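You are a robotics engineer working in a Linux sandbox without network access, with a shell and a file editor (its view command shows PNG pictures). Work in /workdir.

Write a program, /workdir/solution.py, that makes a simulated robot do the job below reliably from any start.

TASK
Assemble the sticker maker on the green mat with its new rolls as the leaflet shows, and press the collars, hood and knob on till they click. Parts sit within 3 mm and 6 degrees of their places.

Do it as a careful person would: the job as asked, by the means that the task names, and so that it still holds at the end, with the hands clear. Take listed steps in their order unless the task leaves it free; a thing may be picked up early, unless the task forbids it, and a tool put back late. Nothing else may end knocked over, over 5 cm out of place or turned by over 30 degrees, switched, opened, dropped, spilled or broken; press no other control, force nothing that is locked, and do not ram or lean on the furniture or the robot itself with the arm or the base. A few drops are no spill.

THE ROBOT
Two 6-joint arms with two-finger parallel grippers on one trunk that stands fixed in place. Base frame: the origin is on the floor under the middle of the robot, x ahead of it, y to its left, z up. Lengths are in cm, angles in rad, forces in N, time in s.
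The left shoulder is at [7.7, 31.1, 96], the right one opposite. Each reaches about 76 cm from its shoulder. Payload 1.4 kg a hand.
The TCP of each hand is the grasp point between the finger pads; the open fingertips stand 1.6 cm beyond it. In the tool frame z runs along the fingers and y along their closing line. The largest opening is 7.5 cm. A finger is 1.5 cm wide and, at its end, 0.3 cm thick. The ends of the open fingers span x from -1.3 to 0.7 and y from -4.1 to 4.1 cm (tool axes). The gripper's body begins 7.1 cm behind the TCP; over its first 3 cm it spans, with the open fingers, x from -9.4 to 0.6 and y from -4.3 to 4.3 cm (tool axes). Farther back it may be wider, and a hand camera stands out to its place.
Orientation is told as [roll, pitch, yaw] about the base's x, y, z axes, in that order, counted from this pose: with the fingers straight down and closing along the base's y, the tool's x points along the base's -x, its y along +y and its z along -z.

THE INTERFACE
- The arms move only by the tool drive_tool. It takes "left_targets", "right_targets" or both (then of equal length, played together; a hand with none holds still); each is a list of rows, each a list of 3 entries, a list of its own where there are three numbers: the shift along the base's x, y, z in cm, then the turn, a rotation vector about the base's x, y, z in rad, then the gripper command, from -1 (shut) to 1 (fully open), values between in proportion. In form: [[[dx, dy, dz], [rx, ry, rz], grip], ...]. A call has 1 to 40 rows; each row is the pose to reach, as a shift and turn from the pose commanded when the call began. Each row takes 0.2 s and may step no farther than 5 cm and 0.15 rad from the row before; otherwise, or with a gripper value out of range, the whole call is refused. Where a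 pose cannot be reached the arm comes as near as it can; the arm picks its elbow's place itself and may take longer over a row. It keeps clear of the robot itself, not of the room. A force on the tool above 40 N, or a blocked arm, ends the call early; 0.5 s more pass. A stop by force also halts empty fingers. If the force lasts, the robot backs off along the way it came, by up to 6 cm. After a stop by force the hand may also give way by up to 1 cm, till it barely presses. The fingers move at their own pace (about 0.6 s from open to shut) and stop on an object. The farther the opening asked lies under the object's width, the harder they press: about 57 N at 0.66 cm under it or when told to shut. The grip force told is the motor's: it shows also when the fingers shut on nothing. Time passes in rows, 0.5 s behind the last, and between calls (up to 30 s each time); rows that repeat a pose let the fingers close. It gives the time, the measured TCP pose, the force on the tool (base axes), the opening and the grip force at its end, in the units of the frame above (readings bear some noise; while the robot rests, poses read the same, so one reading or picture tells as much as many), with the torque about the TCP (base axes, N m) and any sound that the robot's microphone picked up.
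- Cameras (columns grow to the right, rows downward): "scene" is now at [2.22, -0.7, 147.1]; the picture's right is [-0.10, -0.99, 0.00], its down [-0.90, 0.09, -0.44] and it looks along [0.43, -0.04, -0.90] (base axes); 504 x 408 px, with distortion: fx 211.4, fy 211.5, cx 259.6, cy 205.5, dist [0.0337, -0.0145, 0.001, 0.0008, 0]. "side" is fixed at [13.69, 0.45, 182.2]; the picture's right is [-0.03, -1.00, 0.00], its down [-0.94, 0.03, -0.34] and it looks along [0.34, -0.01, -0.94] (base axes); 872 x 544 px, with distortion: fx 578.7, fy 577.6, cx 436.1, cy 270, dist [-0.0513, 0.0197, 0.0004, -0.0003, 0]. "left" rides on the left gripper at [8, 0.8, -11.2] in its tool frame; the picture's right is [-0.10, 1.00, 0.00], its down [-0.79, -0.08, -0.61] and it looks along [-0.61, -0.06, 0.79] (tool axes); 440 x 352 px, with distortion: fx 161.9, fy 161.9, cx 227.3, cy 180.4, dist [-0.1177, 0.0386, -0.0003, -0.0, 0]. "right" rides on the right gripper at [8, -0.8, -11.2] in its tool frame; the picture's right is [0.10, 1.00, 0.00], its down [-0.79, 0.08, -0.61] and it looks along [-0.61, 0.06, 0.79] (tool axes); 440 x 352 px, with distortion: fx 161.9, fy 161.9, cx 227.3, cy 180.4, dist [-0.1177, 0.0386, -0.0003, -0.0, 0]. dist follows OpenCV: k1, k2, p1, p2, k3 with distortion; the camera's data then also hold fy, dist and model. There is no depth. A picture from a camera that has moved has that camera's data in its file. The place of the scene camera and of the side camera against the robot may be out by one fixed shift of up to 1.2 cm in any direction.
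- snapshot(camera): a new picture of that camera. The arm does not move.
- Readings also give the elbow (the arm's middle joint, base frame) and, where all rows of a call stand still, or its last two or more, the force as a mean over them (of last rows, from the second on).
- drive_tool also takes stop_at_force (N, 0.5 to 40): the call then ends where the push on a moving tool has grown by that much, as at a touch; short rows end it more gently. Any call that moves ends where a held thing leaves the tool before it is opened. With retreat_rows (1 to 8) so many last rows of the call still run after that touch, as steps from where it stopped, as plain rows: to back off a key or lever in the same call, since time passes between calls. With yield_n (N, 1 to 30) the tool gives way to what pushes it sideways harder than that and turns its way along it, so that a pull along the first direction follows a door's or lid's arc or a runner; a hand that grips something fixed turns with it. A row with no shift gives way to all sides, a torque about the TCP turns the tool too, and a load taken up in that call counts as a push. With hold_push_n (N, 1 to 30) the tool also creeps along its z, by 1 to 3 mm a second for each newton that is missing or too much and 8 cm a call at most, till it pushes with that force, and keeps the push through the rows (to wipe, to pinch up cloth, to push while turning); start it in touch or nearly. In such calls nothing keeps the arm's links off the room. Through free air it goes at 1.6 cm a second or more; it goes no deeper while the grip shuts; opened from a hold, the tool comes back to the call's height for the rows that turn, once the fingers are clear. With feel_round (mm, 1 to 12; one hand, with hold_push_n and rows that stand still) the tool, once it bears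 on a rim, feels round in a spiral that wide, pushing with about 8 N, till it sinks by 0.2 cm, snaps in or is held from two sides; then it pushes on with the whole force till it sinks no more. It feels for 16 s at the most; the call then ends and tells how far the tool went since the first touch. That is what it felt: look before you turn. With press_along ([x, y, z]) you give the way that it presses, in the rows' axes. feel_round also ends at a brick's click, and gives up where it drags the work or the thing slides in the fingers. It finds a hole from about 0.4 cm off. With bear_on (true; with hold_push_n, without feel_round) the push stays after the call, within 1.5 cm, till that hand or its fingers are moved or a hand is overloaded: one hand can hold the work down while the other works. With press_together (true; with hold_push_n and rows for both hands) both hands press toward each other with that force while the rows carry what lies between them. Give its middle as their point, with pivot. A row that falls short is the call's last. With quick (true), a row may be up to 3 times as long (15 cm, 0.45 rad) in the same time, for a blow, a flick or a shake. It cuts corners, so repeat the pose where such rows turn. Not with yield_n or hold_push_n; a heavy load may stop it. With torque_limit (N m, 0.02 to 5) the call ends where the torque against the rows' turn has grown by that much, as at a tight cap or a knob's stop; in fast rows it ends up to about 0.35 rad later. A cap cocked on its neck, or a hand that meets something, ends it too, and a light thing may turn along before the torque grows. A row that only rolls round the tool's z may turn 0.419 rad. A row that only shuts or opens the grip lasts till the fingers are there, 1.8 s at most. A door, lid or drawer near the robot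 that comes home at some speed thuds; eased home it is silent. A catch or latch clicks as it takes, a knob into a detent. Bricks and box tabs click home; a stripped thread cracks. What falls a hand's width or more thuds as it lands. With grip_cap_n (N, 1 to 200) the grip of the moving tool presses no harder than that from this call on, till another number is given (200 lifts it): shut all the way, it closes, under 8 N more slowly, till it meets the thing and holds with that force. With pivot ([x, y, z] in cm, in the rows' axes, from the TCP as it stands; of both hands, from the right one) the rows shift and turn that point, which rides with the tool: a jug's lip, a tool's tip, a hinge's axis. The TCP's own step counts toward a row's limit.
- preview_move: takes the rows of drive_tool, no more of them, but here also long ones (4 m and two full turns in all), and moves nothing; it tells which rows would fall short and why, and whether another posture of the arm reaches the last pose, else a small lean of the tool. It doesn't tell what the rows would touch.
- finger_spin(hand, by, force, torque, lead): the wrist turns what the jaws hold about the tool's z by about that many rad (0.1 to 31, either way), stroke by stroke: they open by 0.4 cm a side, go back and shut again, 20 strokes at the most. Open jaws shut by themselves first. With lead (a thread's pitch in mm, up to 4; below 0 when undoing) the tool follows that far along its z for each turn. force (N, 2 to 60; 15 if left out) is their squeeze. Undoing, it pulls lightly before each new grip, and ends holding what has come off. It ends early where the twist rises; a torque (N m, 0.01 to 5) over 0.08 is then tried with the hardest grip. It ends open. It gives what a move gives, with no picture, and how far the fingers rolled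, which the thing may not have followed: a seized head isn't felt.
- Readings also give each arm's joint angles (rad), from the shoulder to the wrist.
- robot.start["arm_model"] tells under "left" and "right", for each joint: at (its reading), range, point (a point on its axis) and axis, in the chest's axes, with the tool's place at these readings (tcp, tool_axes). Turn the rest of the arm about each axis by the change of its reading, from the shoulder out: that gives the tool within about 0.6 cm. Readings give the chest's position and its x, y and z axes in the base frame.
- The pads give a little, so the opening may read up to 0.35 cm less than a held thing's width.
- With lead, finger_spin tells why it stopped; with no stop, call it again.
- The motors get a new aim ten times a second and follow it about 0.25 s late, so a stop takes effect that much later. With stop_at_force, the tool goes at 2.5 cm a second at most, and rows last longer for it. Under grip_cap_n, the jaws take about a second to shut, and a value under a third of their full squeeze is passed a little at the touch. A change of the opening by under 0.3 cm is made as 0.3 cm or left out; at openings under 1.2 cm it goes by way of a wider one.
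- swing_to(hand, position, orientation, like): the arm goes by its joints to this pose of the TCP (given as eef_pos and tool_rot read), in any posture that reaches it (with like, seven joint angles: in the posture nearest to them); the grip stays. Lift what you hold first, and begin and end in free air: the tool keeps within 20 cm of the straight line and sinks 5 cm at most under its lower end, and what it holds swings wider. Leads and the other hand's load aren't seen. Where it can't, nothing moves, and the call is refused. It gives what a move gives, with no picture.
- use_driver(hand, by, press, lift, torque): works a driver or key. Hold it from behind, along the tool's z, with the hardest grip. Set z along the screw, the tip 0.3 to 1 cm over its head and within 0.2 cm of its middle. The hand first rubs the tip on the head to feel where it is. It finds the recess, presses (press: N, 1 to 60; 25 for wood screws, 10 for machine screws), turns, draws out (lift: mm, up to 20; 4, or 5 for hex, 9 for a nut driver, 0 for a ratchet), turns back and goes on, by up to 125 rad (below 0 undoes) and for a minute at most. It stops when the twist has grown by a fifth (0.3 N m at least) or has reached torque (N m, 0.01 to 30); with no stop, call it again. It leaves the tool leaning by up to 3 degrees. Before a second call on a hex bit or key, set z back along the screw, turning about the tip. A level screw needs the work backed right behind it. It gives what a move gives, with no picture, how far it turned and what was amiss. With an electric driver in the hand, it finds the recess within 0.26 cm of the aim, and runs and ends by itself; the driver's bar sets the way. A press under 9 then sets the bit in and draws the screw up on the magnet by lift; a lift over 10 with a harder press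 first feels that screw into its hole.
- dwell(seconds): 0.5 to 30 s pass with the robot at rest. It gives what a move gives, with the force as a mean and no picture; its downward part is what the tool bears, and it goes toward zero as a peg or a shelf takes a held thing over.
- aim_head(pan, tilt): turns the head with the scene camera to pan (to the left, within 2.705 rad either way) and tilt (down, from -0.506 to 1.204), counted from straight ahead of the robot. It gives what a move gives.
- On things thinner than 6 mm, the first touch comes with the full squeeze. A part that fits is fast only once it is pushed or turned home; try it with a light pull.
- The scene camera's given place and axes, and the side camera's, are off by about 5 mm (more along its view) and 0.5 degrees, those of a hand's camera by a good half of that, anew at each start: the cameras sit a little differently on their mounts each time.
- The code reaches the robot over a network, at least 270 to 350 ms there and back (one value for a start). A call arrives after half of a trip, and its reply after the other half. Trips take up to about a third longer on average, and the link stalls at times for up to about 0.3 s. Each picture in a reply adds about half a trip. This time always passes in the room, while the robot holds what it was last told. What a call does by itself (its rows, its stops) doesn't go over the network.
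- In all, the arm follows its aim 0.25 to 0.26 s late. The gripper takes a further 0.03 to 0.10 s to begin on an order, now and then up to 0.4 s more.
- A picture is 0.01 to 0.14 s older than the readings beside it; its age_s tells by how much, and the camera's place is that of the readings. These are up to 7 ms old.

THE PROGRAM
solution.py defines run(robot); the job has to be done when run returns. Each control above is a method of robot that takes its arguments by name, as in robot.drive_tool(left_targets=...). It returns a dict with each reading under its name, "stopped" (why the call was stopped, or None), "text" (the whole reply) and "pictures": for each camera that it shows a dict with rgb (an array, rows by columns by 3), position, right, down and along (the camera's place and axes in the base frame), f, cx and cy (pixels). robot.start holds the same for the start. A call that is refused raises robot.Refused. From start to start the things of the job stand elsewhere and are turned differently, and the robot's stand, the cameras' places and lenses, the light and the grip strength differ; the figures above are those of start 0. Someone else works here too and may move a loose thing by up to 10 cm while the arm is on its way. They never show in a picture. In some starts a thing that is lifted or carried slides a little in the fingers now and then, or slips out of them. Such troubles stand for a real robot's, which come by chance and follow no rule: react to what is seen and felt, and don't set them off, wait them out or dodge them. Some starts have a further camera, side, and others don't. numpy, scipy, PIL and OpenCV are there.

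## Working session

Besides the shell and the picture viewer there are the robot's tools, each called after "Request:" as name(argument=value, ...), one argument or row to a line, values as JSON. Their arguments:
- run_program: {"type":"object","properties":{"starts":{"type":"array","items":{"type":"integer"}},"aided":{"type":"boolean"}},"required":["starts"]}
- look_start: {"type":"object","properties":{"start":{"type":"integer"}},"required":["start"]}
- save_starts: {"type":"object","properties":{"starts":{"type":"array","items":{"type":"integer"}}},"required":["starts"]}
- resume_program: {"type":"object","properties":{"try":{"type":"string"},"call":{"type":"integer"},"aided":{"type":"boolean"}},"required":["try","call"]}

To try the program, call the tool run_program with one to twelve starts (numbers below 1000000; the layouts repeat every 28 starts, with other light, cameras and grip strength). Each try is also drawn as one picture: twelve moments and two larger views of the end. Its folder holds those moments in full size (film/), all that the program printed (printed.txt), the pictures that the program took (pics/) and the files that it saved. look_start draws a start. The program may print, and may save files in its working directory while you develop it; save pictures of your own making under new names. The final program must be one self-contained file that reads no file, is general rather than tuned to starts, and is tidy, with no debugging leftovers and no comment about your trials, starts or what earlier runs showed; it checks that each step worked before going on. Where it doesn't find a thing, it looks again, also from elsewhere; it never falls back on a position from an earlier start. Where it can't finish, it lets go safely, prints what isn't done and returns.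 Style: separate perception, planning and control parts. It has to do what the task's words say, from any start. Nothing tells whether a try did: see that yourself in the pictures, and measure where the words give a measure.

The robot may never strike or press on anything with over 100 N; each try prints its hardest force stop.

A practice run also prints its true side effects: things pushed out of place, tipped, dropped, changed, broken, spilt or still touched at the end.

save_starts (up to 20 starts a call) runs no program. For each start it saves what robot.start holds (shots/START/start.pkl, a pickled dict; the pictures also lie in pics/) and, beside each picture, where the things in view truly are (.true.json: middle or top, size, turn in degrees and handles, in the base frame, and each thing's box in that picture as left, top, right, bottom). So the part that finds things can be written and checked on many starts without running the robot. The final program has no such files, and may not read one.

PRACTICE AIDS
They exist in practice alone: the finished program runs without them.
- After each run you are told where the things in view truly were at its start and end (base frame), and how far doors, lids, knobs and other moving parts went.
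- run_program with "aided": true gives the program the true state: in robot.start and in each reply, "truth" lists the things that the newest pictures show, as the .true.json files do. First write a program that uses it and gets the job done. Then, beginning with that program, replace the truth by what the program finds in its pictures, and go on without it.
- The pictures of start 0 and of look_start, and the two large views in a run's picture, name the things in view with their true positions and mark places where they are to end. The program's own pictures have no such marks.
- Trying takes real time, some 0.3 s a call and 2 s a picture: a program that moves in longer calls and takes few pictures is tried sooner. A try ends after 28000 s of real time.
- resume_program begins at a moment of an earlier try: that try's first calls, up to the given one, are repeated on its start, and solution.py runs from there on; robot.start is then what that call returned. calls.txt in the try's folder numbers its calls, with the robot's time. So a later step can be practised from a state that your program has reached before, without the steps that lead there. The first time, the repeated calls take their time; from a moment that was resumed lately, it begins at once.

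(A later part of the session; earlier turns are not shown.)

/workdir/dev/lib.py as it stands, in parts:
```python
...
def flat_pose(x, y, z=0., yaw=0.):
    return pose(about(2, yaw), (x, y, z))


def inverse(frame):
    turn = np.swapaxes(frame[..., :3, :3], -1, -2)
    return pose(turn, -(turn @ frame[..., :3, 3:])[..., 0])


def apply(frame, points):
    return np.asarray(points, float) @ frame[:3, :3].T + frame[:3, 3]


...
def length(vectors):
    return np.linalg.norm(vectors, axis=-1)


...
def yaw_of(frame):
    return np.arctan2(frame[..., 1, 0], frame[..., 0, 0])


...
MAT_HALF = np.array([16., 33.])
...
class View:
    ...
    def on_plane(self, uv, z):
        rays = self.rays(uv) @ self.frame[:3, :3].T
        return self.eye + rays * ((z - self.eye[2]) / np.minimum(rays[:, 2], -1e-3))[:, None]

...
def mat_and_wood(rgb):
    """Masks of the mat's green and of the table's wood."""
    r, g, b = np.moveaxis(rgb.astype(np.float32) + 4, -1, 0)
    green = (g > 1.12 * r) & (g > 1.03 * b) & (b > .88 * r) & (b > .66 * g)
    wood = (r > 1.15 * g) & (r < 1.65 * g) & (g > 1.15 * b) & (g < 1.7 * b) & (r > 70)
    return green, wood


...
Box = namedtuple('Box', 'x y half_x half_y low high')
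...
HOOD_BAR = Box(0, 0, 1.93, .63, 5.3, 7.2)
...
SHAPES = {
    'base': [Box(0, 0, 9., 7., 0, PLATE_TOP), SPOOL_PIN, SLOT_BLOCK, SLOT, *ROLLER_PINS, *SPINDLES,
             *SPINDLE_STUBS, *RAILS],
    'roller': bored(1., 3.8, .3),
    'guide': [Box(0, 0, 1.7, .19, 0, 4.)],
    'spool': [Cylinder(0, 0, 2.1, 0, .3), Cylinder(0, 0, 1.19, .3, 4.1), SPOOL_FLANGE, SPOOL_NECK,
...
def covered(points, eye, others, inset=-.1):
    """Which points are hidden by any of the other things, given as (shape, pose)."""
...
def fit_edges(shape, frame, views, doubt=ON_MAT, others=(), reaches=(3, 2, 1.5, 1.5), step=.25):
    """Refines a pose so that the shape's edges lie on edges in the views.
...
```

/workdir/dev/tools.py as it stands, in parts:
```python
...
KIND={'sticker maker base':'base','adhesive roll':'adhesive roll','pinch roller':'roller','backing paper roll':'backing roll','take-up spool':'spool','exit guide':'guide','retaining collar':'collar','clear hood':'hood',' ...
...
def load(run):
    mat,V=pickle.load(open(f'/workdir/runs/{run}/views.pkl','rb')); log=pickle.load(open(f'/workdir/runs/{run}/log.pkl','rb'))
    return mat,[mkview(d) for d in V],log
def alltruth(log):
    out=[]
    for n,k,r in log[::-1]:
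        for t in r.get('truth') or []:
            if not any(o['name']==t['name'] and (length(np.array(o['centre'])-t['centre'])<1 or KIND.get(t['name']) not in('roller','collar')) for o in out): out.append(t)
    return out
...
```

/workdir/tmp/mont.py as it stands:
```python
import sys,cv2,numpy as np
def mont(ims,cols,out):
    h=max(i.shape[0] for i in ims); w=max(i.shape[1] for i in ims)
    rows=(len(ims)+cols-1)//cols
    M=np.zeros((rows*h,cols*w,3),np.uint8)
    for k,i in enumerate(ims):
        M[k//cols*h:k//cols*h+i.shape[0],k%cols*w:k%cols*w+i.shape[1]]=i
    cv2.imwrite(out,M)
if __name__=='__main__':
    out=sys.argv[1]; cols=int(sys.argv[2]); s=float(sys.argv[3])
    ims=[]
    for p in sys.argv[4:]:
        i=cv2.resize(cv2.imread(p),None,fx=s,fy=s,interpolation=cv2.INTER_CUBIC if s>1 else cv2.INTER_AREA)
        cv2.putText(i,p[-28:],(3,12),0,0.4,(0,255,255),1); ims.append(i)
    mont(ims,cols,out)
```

```bash
cd /workdir/dev; cat >> tools.py <<'E'
RUNS=['010_start1','010_start9']+['011_start%d'%s for s in (0,4,5,12,13,14,15,17,18,20,25,27)]
def truth_mat(log,mat):
    m=[t for t in alltruth(log) if 'board' in t['name']]
    return flat_pose(*m[0]['centre'],np.radians(m[0]['yaw']+90)) if m else flat_pose(55,-2,74.9)
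def truth_things(log,mat):
    Mt=truth_mat(log,mat); out=[]
    for t in alltruth(log):
        if t['name'] in KIND: out.append((KIND[t['name']],apply(inverse(Mt),t['centre']),np.radians(t['yaw'])-yaw_of(Mt),t['tilt']))
    return out
E
cat > t14.py <<'E'
from tools import *
rng=np.random.default_rng(0); F={}; mats=[]
for run in RUNS:
    mat,V,log=load(run); T=truth_things(log,mat)
    TH=[(k,fit_edges(SHAPES[k],flat_pose(p[0],p[1],0,y),V).frame) for k,p,y,t in T if t==0]
    for v in V:
        g,w=mat_and_wood(cv2.medianBlur(v.rgb,3)); mc=np.median(v.rgb[g&~v.blocked],0); mats.append(mc)
        rr,cc=(a.ravel() for a in np.mgrid[2:v.height-2:2,2:v.width-2:2]); ok=~v.blocked[rr,cc]; rr,cc=rr[ok],cc[ok]
        P=v.on_plane(np.c_[cc,rr],-.01); near=(length(P-v.eye)<50)&(abs(P[:,0])<21)&(abs(P[:,1])<40); P,rr,cc=P[near],rr[near],cc[near]
        L=np.log(v.rgb[rr,cc]+10.)-np.log(mc+10); L=np.c_[L[:,0]-L[:,1],L[:,2]-L[:,1],L.mean(1)]
        out=np.array([covered(P,v.eye,[(SHAPES[k],M)],-.25) for k,M in TH]); n=out.sum(0)
        for (k,M),o in zip(TH,out):
            sh=SHAPES[k] if k!='guide' else [Box(0,0,1.7,.25,1.1,4)]
            F.setdefault(k,[]).append(L[covered(P,v.eye,[(sh,M)],.14)&(n==1)])
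            if k=='hood': F.setdefault('bar',[]).append(L[covered(P,v.eye,[([HOOD_BAR],M)],.2)&(n==1)])
        on=(abs(P[:,:2])-MAT_HALF).max(1)
        F.setdefault('mat',[]).append(L[(n==0)&(on<-4)][::9]); F.setdefault('wood',[]).append(L[(n==0)&(on>1.5)&(P[:,0]>-14)][::5])
F={k:np.vstack(v) for k,v in F.items()}; pickle.dump(F,open('colors.pkl','wb')); mats=np.array(mats); print(np.percentile(mats,[0,5,50,95,100],0))
cols={'base':(200,120,255),'roller':(128,128,128),'guide':(0,255,255),'spool':(0,255,0),'adhesive roll':(0,128,255),'backing roll':(255,160,60),'collar':(255,255,255),'hood':(60,60,160),'knob':(255,0,160),'mat':(60,110,0),'wood':(60,100,140),'bar':(0,0,255)}
ims=[np.zeros((700,700,3),np.uint8) for _ in range(2)]
for k,L in F.items():
    print(k,len(L),*[np.percentile(L[:,i],[3,20,50,80,97]) for i in range(3)])
    for l in L[rng.integers(len(L),size=1500)]:
        cv2.circle(ims[0],(int(150+l[0]*300),int(350-l[1]*250)),0,cols[k],1); cv2.circle(ims[1],(int(150+l[0]*300),int(350-l[2]*250)),0,cols[k],1)
mont(ims,2,'../tmp/a.png')
E
python t14.py
```

```text
[[ 61.    84.    68.  ]
 [ 66.    90.    74.  ]
 [ 84.   114.    92.  ]
 [116.25 159.   127.  ]
 [135.   175.   142.  ]]
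base 290399 [0.49 0.72 0.82 0.88 0.98] [0.17 0.28 0.3  0.32 0.36] [-0.21  0.23  0.42  0.54  0.66]
adhesive roll 21728 [0.56 0.68 0.77 0.83 0.9 ] [-0.93 -0.76 -0.6  -0.42 -0.16] [-0.87 -0.47  0.16  0.29  0.43]
roller 11138 [0.27 0.34 0.37 0.4  0.5 ] [0.07 0.15 0.18 0.2  0.22] [-1.04 -0.66 -0.32  0.26  0.39]
spool 17839 [-0.32 -0.23 -0.16 -0.05  0.08] [-0.5  -0.39 -0.32 -0.23 -0.1 ] [-0.92 -0.43  0.    0.23  0.48]
guide 4036 [0.3  0.47 0.55 0.59 0.63] [-1.28 -0.97 -0.81 -0.61 -0.32] [-0.53 -0.38 -0.06  0.34  0.58]
collar 6921 [0.24 0.3  0.36 0.4  0.47] [0.03 0.1  0.13 0.15 0.21] [-0.54  0.22  0.69  0.84  0.92]
hood 344877 [0.26 0.38 0.43 0.54 0.82] [0.05 0.11 0.13 0.16 0.28] [-0.26 -0.13 -0.04  0.09  0.52]
bar 10245 [0.55 0.8  0.87 0.92 0.99] [0.24 0.28 0.3  0.32 0.34] [-0.19  0.06  0.26  0.43  0.61]
mat 111614 [-0.03 -0.01  0.    0.03  0.1 ] [-0.03 -0.01  0.    0.02  0.05] [-0.32 -0.11  0.    0.07  0.22]
wood 43348 [0.41 0.54 0.57 0.61 0.68] [-0.2  -0.16 -0.13 -0.09  0.  ] [-0.04  0.21  0.34  0.49  0.66]
backing roll 26428 [0.05 0.09 0.12 0.15 0.6 ] [-0.17  0.33  0.37  0.39  0.41] [-0.66 -0.14  0.43  0.53  0.7 ]
knob 5101 [0.59 0.66 0.76 0.86 0.92] [0.53 0.61 0.74 0.85 0.9 ] [-1.01 -0.18  0.23  0.37  0.48]
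```

View /workdir/tmp/a.png

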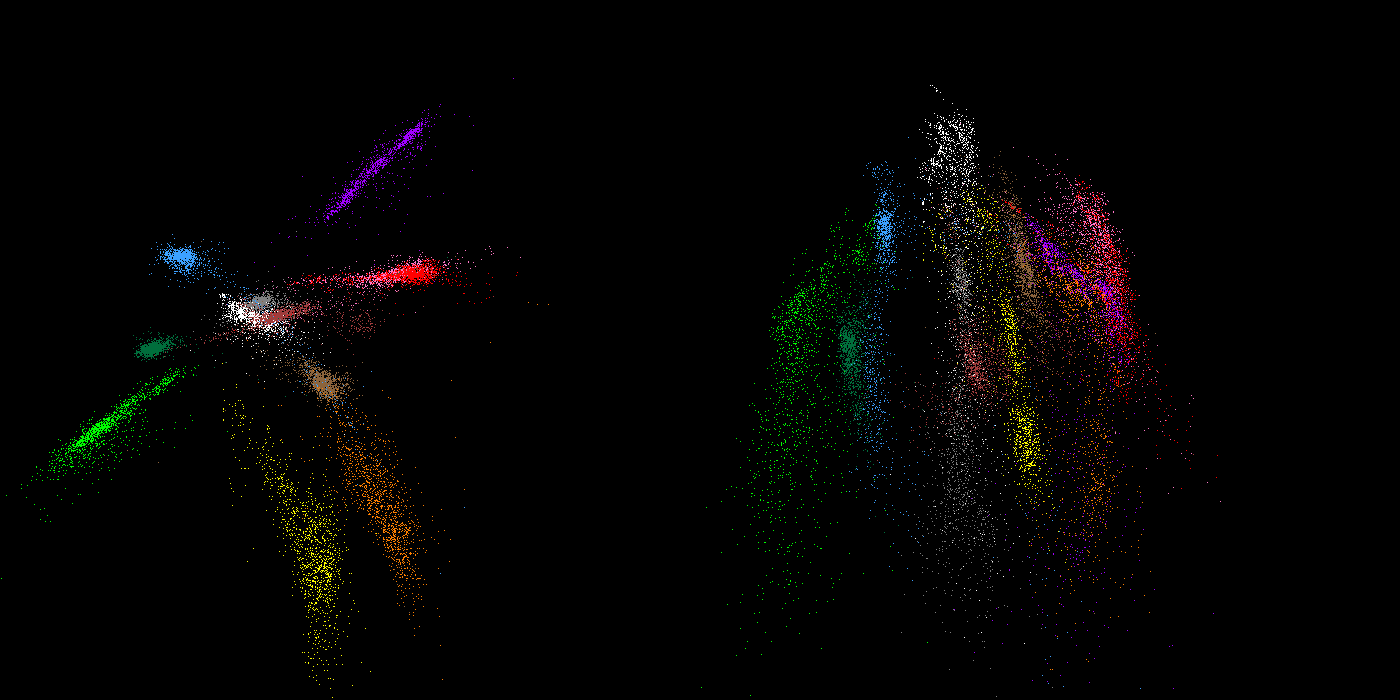

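```bash
cd /workdir; ls; ls src dev; wc -l src/* dev/*.py; cat src/00_head.py src/10_geometry.py
```

```text
dev
pics
runs
shots
solution.py
src
start0
tmp
dev:
__pycache__
basex.pkl
build.py
cams1.pkl
cams2.pkl
cams3.pkl
camsL.pkl
colors.pkl
ex.py
fit.py
grid.py
kin.py
lib.py
r_common.py
r_survey.py
r_t1.py
r_t2.py
r_t3.py
r_t4.py
r_t5.py
r_x.py
spy.py
t1.py
t10.py
t11.py
t12.py
t13.py
t14.py
t2.py
t3.py
t4.py
t5.py
t6.py
t7.py
t8.py
t9.py
tools.py
truth.py
vis.py

src:
00_head.py
10_geometry.py
20_camera.py
30_shapes.py
60_arm.py
    12 src/00_head.py
   154 src/10_geometry.py
   292 src/20_camera.py
   158 src/30_shapes.py
   159 src/60_arm.py
     8 dev/build.py
    33 dev/ex.py
    93 dev/fit.py
    79 dev/grid.py
    54 dev/kin.py
   775 dev/lib.py
    78 dev/r_common.py
    24 dev/r_survey.py
    20 dev/r_t1.py
    18 dev/r_t2.py
    27 dev/r_t3.py
    19 dev/r_t4.py
    21 dev/r_t5.py
    99 dev/r_x.py
    12 dev/spy.py
    12 dev/t1.py
    12 dev/t10.py
    25 dev/t11.py
    10 dev/t12.py
     6 dev/t13.py
    25 dev/t14.py
    14 dev/t2.py
    27 dev/t3.py
    21 dev/t4.py
    20 dev/t5.py
    13 dev/t6.py
    16 dev/t7.py
    13 dev/t8.py
    55 dev/t9.py
    34 dev/tools.py
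    12 dev/truth.py
    24 dev/vis.py
  2474 total
"""Assembles the sticker maker on the green mat, in the order of its leaflet.

Lengths are in cm and angles in rad. The world frame is the mat's: its origin is the middle of
the mat's top, x points away from the robot, y to the robot's left and z up. The mat's printed
grid tells where a hand's camera truly is, which the readings of the soft arms do not.
"""
from collections import namedtuple

import cv2
import numpy as np
from scipy.spatial.transform import Rotation


# =============================================================================================
# Geometry
# =============================================================================================

UP = np.array([0., 0., 1.])
FINGERS_DOWN = np.diag([-1., 1., -1.])


def rotation(vector):
    return Rotation.from_rotvec(np.array(vector, float)).as_matrix()


def rotvec(matrix):
    return Rotation.from_matrix(matrix).as_rotvec()


def about(axis, angle):
    """Rotation matrix (or a stack of them) about the x, y or z axis, given as 0, 1 or 2."""
    angle = np.asarray(angle, float)
    i, j = (axis + 1) % 3, (axis + 2) % 3
    out = np.zeros(angle.shape + (3, 3))
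    out[..., axis, axis] = 1
    out[..., i, i] = out[..., j, j] = np.cos(angle)
    out[..., j, i] = np.sin(angle)
    out[..., i, j] = -np.sin(angle)
    return out


def pose(turn=np.eye(3), place=(0, 0, 0)):
    turn, place = np.asarray(turn, float), np.asarray(place, float)
    out = np.zeros(np.broadcast_shapes(turn.shape[:-2], place.shape[:-1]) + (4, 4))
    out[..., :3, :3], out[..., :3, 3], out[..., 3, 3] = turn, place, 1
    return out


def flat_pose(x, y, z=0., yaw=0.):
    return pose(about(2, yaw), (x, y, z))


def inverse(frame):
    turn = np.swapaxes(frame[..., :3, :3], -1, -2)
    return pose(turn, -(turn @ frame[..., :3, 3:])[..., 0])


def apply(frame, points):
    return np.asarray(points, float) @ frame[:3, :3].T + frame[:3, 3]


def shifted(frame, shift):
    return pose(frame[..., :3, :3], frame[..., :3, 3] + shift)


def twisted(frame, twist):
    """The frame moved by a shift and a turn about its own origin, both along the outer axes."""
    return pose(rotation(twist[3:]) @ frame[:3, :3], frame[:3, 3] + twist[:3])


def twist_between(start, goal):
    return np.r_[goal[:3, 3] - start[:3, 3], rotvec(goal[:3, :3] @ start[:3, :3].T)]


def length(vectors):
    return np.linalg.norm(vectors, axis=-1)


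def unit(vectors):
    return vectors / np.maximum(length(vectors), 1e-9)[..., None]


def turn_onto(start, goal):
    """The least rotation that takes one direction onto another."""
    axis = np.cross(start, goal)
    return rotation(unit(axis) * np.arctan2(length(axis), np.dot(start, goal)))


def tilt_of(frame):
    return np.arccos(np.clip(frame[..., 2, 2], -1, 1))


def yaw_of(frame):
    return np.arctan2(frame[..., 1, 0], frame[..., 0, 0])


def wrapped(angle, period=2 * np.pi):
    return (angle + period / 2) % period - period / 2


def tool_turn(yaw, pitch=0., roll=0.):
    """Tool axes. With pitch the fingers point ahead along the yaw; roll tips the closing line."""
    return about(2, yaw) @ about(1, -np.asarray(pitch)) @ about(0, roll) @ FINGERS_DOWN


# ---- The arm's links, in the robot's base frame ----

SIDES = {'left': 1, 'right': -1}
JOINT_LOW = np.array([-2.583, -1.536, 0.24, -1.536, 0.035, -2.059])
JOINT_HIGH = np.array([3.019, 2.059, 3.054, 1.536, 3.107, 2.059])
SHOULDER_OUT, UPPER_ARM, WRIST_DROP = 2., 26.4, 7.4
FOREARM = np.array([24.5, 0., 6.])
WRIST_TO_TCP = np.array([-4.4, 0., -16.63])


def shoulder(side):
    return np.array([6., 30. * side, 96.])


def forward(q, side):
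    """The tool's pose for six joint angles (or a stack of them)."""
    q = np.moveaxis(np.asarray(q, float), -1, 0)
    turn = about(2, -side * q[0])
    place = shoulder(side) + turn[..., 0] * SHOULDER_OUT
    turn = turn @ about(1, q[1])
    place = place + turn[..., 2] * UPPER_ARM
    turn = turn @ about(1, q[2] - np.pi / 2)
    place = place + turn @ FOREARM
    turn = turn @ about(1, q[3] - np.pi / 2)
    place = place - turn[..., 2] * WRIST_DROP
    turn = turn @ about(0, side * (q[4] - np.pi / 2)) @ about(2, side * q[5])
    return pose(turn @ FINGERS_DOWN, place + turn @ WRIST_TO_TCP)


def joints_for(tool, side):
    """Joint angles for a tool pose (or a stack); out of reach, the elbow is beyond its limit."""
    turn = tool[..., :3, :3] @ FINGERS_DOWN
    wrist = tool[..., :3, 3] - turn @ WRIST_TO_TCP - shoulder(side)
    bearing = np.arctan2(wrist[..., 1], wrist[..., 0])
    local = about(2, -bearing) @ turn
    lean = np.arctan2(local[..., 0, 2], local[..., 2, 2])
    swing = -np.arcsin(np.clip(local[..., 1, 2], -1, 1))
    spin = np.arctan2(local[..., 1, 0], local[..., 1, 1])
    out = np.hypot(wrist[..., 0], wrist[..., 1]) - SHOULDER_OUT + WRIST_DROP * np.sin(lean)
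    up = wrist[..., 2] + WRIST_DROP * np.cos(lean)
    fore = length(FOREARM)
    cosine = (out ** 2 + up ** 2 - UPPER_ARM ** 2 - fore ** 2) / (2 * UPPER_ARM * fore)
    bend = np.arccos(np.clip(cosine, -1, 1))
    lift = np.arctan2(out, up) - np.arctan2(fore * np.sin(bend), UPPER_ARM + fore * np.cos(bend))
    elbow = bend + np.arctan2(FOREARM[2], FOREARM[0])
    return np.stack([-side * bearing, lift, elbow - np.maximum(cosine - 1, 0),
                     lean - lift - elbow + np.pi, side * swing + np.pi / 2, side * spin], -1)


def joint_margin(q):
    """How far the joints are from their limits; a nearly straight elbow counts for less."""
    room = np.minimum(q - JOINT_LOW, JOINT_HIGH - q)
    room[..., 2] *= 0.3
    return room.min(-1)


def jacobian(q, side):
    here, moved = forward(q, side), forward(q + 1e-5 * np.eye(6), side)
    turns = rotvec(moved[:, :3, :3] @ here[:3, :3].T)
    return np.c_[moved[:, :3, 3] - here[:3, 3], turns].T / 1e-5
```

```bash
cd /workdir; cat src/20_camera.py
```

```text
# =============================================================================================
# Perception: cameras
# =============================================================================================

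MAT_HALF = np.array([16., 33.])
MAT_THICKNESS = 0.9
MAT_HEIGHT = 74.9
GRID_STEP = 2.
GRID_ORIGIN = np.array([0., 1.])
FULL_OPENING = 7.5

# A finger's outline as its own camera sees it (tool frame, y outward from the pad).
FINGER_BACK = np.array([[.72, .243, 1.22], [.69, .435, .32], [.66, .596, -.48],
                        [.66, .746, -1.28], [.66, 1.298, -2.58], [.64, 1.865, -3.88]])
FINGER_SLANT = np.array([[-.726, .012, 1.12], [-1.663, .016, .12], [-2.685, .079, -1.08],
                         [-3.642, .153, -2.08], [-4.575, .225, -3.08]])
FINGER_TIP = np.array([.564, .13, 1.6])
# Cross sections of a finger: z, least x, greatest x, thickness.
FINGER_SECTIONS = np.array([[1.6, -.45, .6, .2], [.3, -1.5, .7, .45], [-1.3, -2.9, .7, .78],
                            [-3.1, -4.7, .7, 1.6], [-4.3, -7., .7, 2.1], [-5., -9.5, .7, 2.4],
                            [-6.6, -9.7, .8, 2.6]])


def sample(image, uv):
    """Bilinear samples of a float image."""
    x = np.clip(uv[..., 0], 0, image.shape[1] - 1.001)
    y = np.clip(uv[..., 1], 0, image.shape[0] - 1.001)
    i, j = y.astype(int), x.astype(int)
    a, b = y - i, x - j
    if image.ndim == 3:
        a, b = a[..., None], b[..., None]
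    return ((image[i, j] * (1 - b) + image[i, j + 1] * b) * (1 - a)
            + (image[i + 1, j] * (1 - b) + image[i + 1, j + 1] * b) * a)


def profiles(image, uv, normals, reach):
    """The image's change along each normal, at half-pixel offsets up to the reach."""
    offsets = np.arange(-reach - 1, reach + 1.01, .5)
    line = uv[:, None] + normals[:, None] * offsets[:, None]
    along = .6 * (normals[:, ::-1] * [1, -1])[:, None]
    values = (sample(image, line - along) + sample(image, line) + sample(image, line + along)) / 3
    return offsets[1:-1], values[:, 2:] - values[:, :-2]


def best_peaks(offsets, strength, preference=1.):
    """Sub-pixel place and height of the best local maximum in each row."""
    middle = strength[:, 1:-1]
    is_peak = (middle >= strength[:, :-2]) & (middle > strength[:, 2:]) & (middle > 0)
    k = np.argmax(middle * is_peak * preference, 1) + 1
    rows = np.arange(len(k))
    a, b, c = strength[rows, k - 1], strength[rows, k], strength[rows, k + 1]
    fine = np.clip(.25 * (a - c) / np.minimum(a - 2 * b + c, -1e-6), -.5, .5)
    return offsets[k] + fine, b * is_peak.any(1)


class View:
    """A picture, its lens and the pose of its camera."""

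    def __init__(self, picture):
        self.rgb = np.ascontiguousarray(picture['rgb'], np.uint8)
        self.height, self.width = self.rgb.shape[:2]
        self.focal = np.array([picture['f'], picture.get('fy', picture['f'])], float)
        self.centre = np.array([picture['cx'], picture['cy']], float)
        self.dist = np.array(picture.get('dist', np.zeros(5)), float)
        u, _, v = np.linalg.svd(np.array([picture[k] for k in ('right', 'down', 'along')]).T)
        self.told = pose(u @ v, picture['position'])
        self.frame = self.told
        self.blocked = np.zeros((self.height, self.width), bool)
        self.on_grid = False

    @property
    def eye(self):
        return self.frame[:3, 3]

    def project(self, points, frame=None):
        frame = self.frame if frame is None else frame
        local = (points - frame[:3, 3]) @ frame[:3, :3]
        depth = np.maximum(local[..., 2], 1e-2)
        x, y = local[..., 0] / depth, local[..., 1] / depth
        r2 = np.minimum(x * x + y * y, 6.)
        k1, k2, p1, p2, k3 = self.dist
        gain = 1 + r2 * (k1 + r2 * (k2 + r2 * k3))
        bent = np.stack([x * gain + 2 * p1 * x * y + p2 * (r2 + 2 * x * x),
                         y * gain + p1 * (r2 + 2 * y * y) + 2 * p2 * x * y], -1)
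        return bent * self.focal + self.centre

    def rays(self, uv):
        """Directions of pixels in the camera's own frame."""
        lens = np.array([[self.focal[0], 0, self.centre[0]], [0, self.focal[1], self.centre[1]],
                         [0, 0, 1]])
        flat = cv2.undistortPointsIter(np.asarray(uv, float).reshape(-1, 1, 2), lens, self.dist,
                                       None, None, (3, 30, 1e-7))[:, 0]
        return np.c_[flat, np.ones(len(flat))]

    def on_plane(self, uv, z):
        rays = self.rays(uv) @ self.frame[:3, :3].T
        return self.eye + rays * ((z - self.eye[2]) / np.minimum(rays[:, 2], -1e-3))[:, None]

    def shows(self, uv, border=4):
        """Which pixels lie in the picture and are not covered by the hand."""
        inside = (uv >= border).all(-1) & (uv < [self.width - border, self.height - border]).all(-1)
        spots = np.where(inside[..., None], uv + .5, 0).astype(int)
        return inside & ~self.blocked[spots[..., 1], spots[..., 0]]

    def block_hand(self, mount, opening):
        """Marks the pixels that the camera's own gripper covers."""
        mask = np.zeros(self.blocked.shape, np.uint8)
        solids = [[(x, y, z) for x in (-9., .9) for y in (-4.3, 0, 4.3) for z in (-6.5, -8.5)]]
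        for sign in (-1, 1):
            for pair in zip(FINGER_SECTIONS[:-1], FINGER_SECTIONS[1:]):
                solids.append([(x, sign * (opening / 2 + y), z) for z, low, high, thick in pair
                               for x in (low, high) for y in (0, thick)])
        for solid in solids:
            uv = np.clip(self.project(np.array(solid), mount), -2000, 2000)
            cv2.fillConvexPoly(mask, cv2.convexHull(np.round(uv).astype(np.int32)), 1)
        mask[int(self.project(np.array([1., 0, -7.5]), mount)[1]):, 80:-80] = 1
        self.blocked = cv2.dilate(mask, np.ones((3, 3), np.uint8)) > 0


def finger_outline(opening):
    """Points on both fingers' outlines, with the outline's direction and its outward side."""
    rows = [np.r_[FINGER_TIP, 0, 1, 0, 0, 0, 1]] * 3
    for line, outward in ((FINGER_BACK, 1), (FINGER_SLANT, -1)):
        for a, b in zip(line[:-1], line[1:]):
            rows += [np.r_[a + (b - a) * t, b - a, 0, outward, 0] for t in (.17, .5, .83)]
    rows = np.array(rows).reshape(-1, 3, 3)
    rows[:, 0, 1] += opening / 2
    return np.swapaxes(np.r_[rows, rows * [1, -1, 1]], 0, 1)


def fit_mount(told, views, opening):
    """The camera's true pose on its gripper, from the dark outline of the open fingers."""
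    points, tangents, outward = finger_outline(opening)
    images = [np.log(view.rgb.astype(np.float32).mean(2) + 40) for view in views]
    lens, prior, twist = views[0], np.diag([10.] * 3 + [4e4] * 3), np.zeros(6)
    for reach in (12, 9, 6, 4, 3, 2, 2, 2):
        mount = twisted(told, twist)
        uv = lens.project(points, mount)
        normals = unit(lens.project(points + .01 * tangents, mount) - uv)[:, ::-1] * [1, -1]
        normals *= np.sign(((lens.project(points + .01 * outward, mount) - uv) * normals).sum(1))[:, None]
        slopes = [profiles(image, uv, normals, reach) for image in images]
        miss, height = best_peaks(slopes[0][0], np.mean([slope for _, slope in slopes], 0))
        jac = np.array([((lens.project(points, twisted(told, twist + 1e-5 * e)) - uv) * normals).sum(1)
                        for e in np.eye(6)]).T / 1e-5
        weight = 10 * np.clip(height / .15, 0, 1) / (1 + (miss / (.3 * reach)) ** 2)
        twist += np.linalg.solve(jac.T @ (jac * weight[:, None]) + prior,
                                 jac.T @ (weight * miss) - prior @ twist)
    return twisted(told, twist), np.median(abs(miss))


# ---- The mat and its grid ----

def mat_and_wood(rgb):
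    """Masks of the mat's green and of the table's wood."""
    r, g, b = np.moveaxis(rgb.astype(np.float32) + 4, -1, 0)
    green = (g > 1.12 * r) & (g > 1.03 * b) & (b > .88 * r) & (b > .66 * g)
    wood = (r > 1.15 * g) & (r < 1.65 * g) & (g > 1.15 * b) & (g < 1.7 * b) & (r > 70)
    return green, wood


def find_mat(view):
    """The mat's pose in the robot's base frame and how green it is, from an overview picture."""
    cell = .25
    xs, ys = np.arange(0, 100, cell), np.arange(-80, 80, cell)
    cells = np.stack(np.meshgrid(xs, ys, [MAT_HEIGHT], indexing='ij'), -1)[:, :, 0]
    green, wood = mat_and_wood(cv2.medianBlur(view.rgb, 3))
    evidence = green.astype(np.float32) - wood
    inner, outer = (tuple(int(2 * (half + rim) / cell) + 1 for half in MAT_HALF[::-1]) for rim in (0, 2))
    best = None
    for yaw in np.radians(np.arange(-12, 12.1, .5)):
        uv = view.project(cells @ about(2, yaw).T, view.told).astype(np.float32)
        flat = cv2.remap(evidence, uv[..., 0], uv[..., 1], cv2.INTER_LINEAR)
        inside = cv2.boxFilter(flat, -1, inner, normalize=False, borderType=cv2.BORDER_CONSTANT)
        score = 2 * inside - cv2.boxFilter(flat, -1, outer, normalize=False, borderType=cv2.BORDER_CONSTANT)
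        at = np.unravel_index(np.argmax(score), score.shape)
        if best is None or score[at] > best[0]:
            best = score[at], pose(about(2, yaw), about(2, yaw) @ cells[at]), inside[at] / np.prod(inner)
    return best[1:]


def grid_ridges(view):
    """Sub-pixel points on the mat's pale lines, with each line's normal and strength."""
    green = mat_and_wood(cv2.medianBlur(view.rgb, 7))[0] & ~view.blocked
    green = cv2.erode(green.astype(np.uint8), np.ones((5, 5), np.uint8), borderValue=0) > 0
    light = cv2.GaussianBlur(np.log(view.rgb.astype(np.float32).mean(2) + 10), (0, 0), .9)
    gx, gy = (cv2.Sobel(light, cv2.CV_32F, i, 1 - i, ksize=1) / 2 for i in (1, 0))
    xx, yy = (cv2.Sobel(light, cv2.CV_32F, i, 2 - i, ksize=1) for i in (2, 0))
    xy = cv2.Sobel(light, cv2.CV_32F, 1, 1, ksize=3) / 4
    angle = .5 * np.arctan2(cv2.GaussianBlur(-2 * xy, (0, 0), 1.5), cv2.GaussianBlur(yy - xx, (0, 0), 1.5))
    nx, ny = np.cos(angle), np.sin(angle)
    bend = xx * nx * nx + 2 * xy * nx * ny + yy * ny * ny
    offset = -(gx * nx + gy * ny) / np.minimum(bend, -1e-6)
    sharpest = (xx + yy) / 2 - np.hypot((xx - yy) / 2, xy)
    ridge = green & (bend < -.02) & (bend < .8 * sharpest) & (abs(offset) * np.maximum(abs(nx), abs(ny)) < .55)
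    rows, columns = np.nonzero(ridge)
    normals = np.c_[nx[ridge], ny[ridge]]
    return np.c_[columns, rows] + normals * offset[ridge][:, None], normals, -bend[ridge]


GridFit = namedtuple('GridFit', 'frame share count spread')


def lock_on_grid(frame, focal, rays, planes, weight, height_doubt):
    """Fits a camera pose to the grid's lines, starting with those in the thick of the view."""
    turn, eye, every = frame[:3, :3].copy(), frame[:3, 3].copy(), np.arange(len(rays))
    normal = planes @ turn.T
    along = (abs(normal[:, 1]) < abs(normal[:, 0])).astype(int)
    across = 1 - along
    out = rays @ turn.T
    usable = (out[:, 2] < -.25 * length(out)) & (abs(normal[every, along]) < .25)
    if usable.sum() < 40:
        return GridFit(frame, 0., 0, np.full(6, 9.))
    slope = out[:, :2] / np.maximum(-out[:, 2:], 1e-3)
    vote = weight * usable / (1 + (slope ** 2).sum(1))
    seed = slope[np.argmin(length(slope - np.average(slope, 0, vote)) + 1e3 * ~usable)]
    far = length(slope - seed) * eye[2]
    vote = vote * np.exp(-(far / 6) ** 2)
    heights = eye[2] + np.arange(-height_doubt, height_doubt, .1)
    waves = np.stack([np.exp(2j * np.pi / GRID_STEP * np.outer(heights, slope[across == k, k]))
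                      @ vote[across == k] for k in (0, 1)], 1)
    best = np.argmax(abs(waves).sum(1))
    eye[2] = heights[best]
    eye[:2] += wrapped(GRID_ORIGIN - np.angle(waves[best]) * GRID_STEP / (2 * np.pi) - eye[:2], GRID_STEP)
    direction, prior, total = np.eye(3)[along], np.diag([0, 0, 1., 300, 300, 300]), np.zeros(6)
    for scale, radius in ((3, 5), (2, 6), (1.5, 8), (1, 11), (1, 15), (1, 22), (.7, 40), (.5, 99), (.4, 99), (.4, 99)):
        out = rays @ turn.T
        hit = (eye - out * (eye[2] / np.minimum(out[:, 2], -1e-3))[:, None])[every, across]
        line = np.zeros(rays.shape)
        line[every, across] = hit - wrapped(hit - GRID_ORIGIN[across], GRID_STEP)
        plane = np.cross(line - eye, direction)
        size = length(plane)[:, None]
        miss = (plane / size * out).sum(1) * focal
        jac = np.c_[np.cross(out, direction), np.cross(out, plane)] / size * focal
        trust = weight * usable * (far < radius) / (1 + (miss / scale) ** 2) ** 2
        information = jac.T @ (jac * trust[:, None]) + 1e-3 * np.eye(6)
        step = np.linalg.solve(information + prior, -jac.T @ (trust * miss) - prior @ total)
        total += step
        eye, turn = eye + step[:3], rotation(step[3:]) @ turn
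    count = int(((abs(miss) < .7) & usable).sum())
    return GridFit(pose(turn, eye), count / usable.sum(), count, .3 * np.sqrt(np.diag(np.linalg.inv(information))))


def cell_costs(view, frame, shifts):
    """How badly the mat's edges in the picture go with each shift of the camera by whole cells."""
    rows, columns = (a.ravel() for a in np.mgrid[2:view.height:4, 2:view.width:4])
    green, wood = (mask[rows, columns] for mask in mat_and_wood(cv2.medianBlur(view.rgb, 3)))
    out = view.rays(np.c_[columns, rows]) @ frame[:3, :3].T
    steep = (out[:, 2] < -.25 * length(out)) & ~view.blocked[rows, columns]
    hits = frame[:2, 3] - out[:, :2] * (frame[2, 3] / np.minimum(out[:, 2:], -1e-3))
    beyond = (abs(hits + shifts[:, None]) - MAT_HALF).max(-1)
    wrong = green & (beyond > .5) & (beyond < 5) | wood & (beyond < -.5) & (beyond > -5)
    return .3 * (wrong & steep).sum(1)


def register_on_grid(view, doubt):
    """The camera's pose from the grid, given a guess in view.frame that is off by about doubt.

    Returns the fit and by how much its grid cell beats the next best one, or None.
    """
    uv, normals, strength = grid_ridges(view)
    if len(uv) < 80:
        return None
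    rays = view.rays(uv)
    planes = unit(np.cross(rays, view.rays(uv + normals[:, ::-1] * [1, -1])))
    weight = np.minimum(strength, .1) * 10
    guess = turn = view.frame[:3, :3]
    for scale in (.2, .12, .08, .06, .05, .05):
        normal = planes @ turn.T
        direction = np.eye(3)[(abs(normal[:, 1]) < abs(normal[:, 0])).astype(int)]
        miss, jac = (normal * direction).sum(1), np.cross(normal, direction)
        trust = weight / (1 + (miss / scale) ** 2) ** 2
        turn = rotation(np.linalg.solve(jac.T @ (jac * trust[:, None]) + .01 * np.eye(3), -jac.T @ (trust * miss))) @ turn
    lever = np.array([0, 0, 12.])
    anchor = apply(view.frame, lever)
    starts = [turn, guess] + [about(axis, angle) @ turn for axis in (0, 1) for angle in (-.04, .04)]
    best = None
    for start in starts:
        fit = lock_on_grid(pose(start, anchor - start @ lever), view.focal[0], rays, planes, weight,
                           min(.5 + 2 * doubt, 3.))
        if best is None or fit.share > best.share:
            best = fit
        if best.share > .88:
            break
    if best.share < .7 or best.count < 70:
        return None
    off = apply(best.frame, lever)[:2] - anchor[:2]
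    shifts = GRID_STEP * (np.mgrid[-2:3, -2:3].reshape(2, -1).T - np.round(off / GRID_STEP))
    costs = cell_costs(view, best.frame, shifts) + .5 * (length(off + shifts) / doubt) ** 2
    first, second = np.argsort(costs)[:2]
    return best._replace(frame=shifted(best.frame, np.r_[shifts[first], 0])), costs[second] - costs[first]
```

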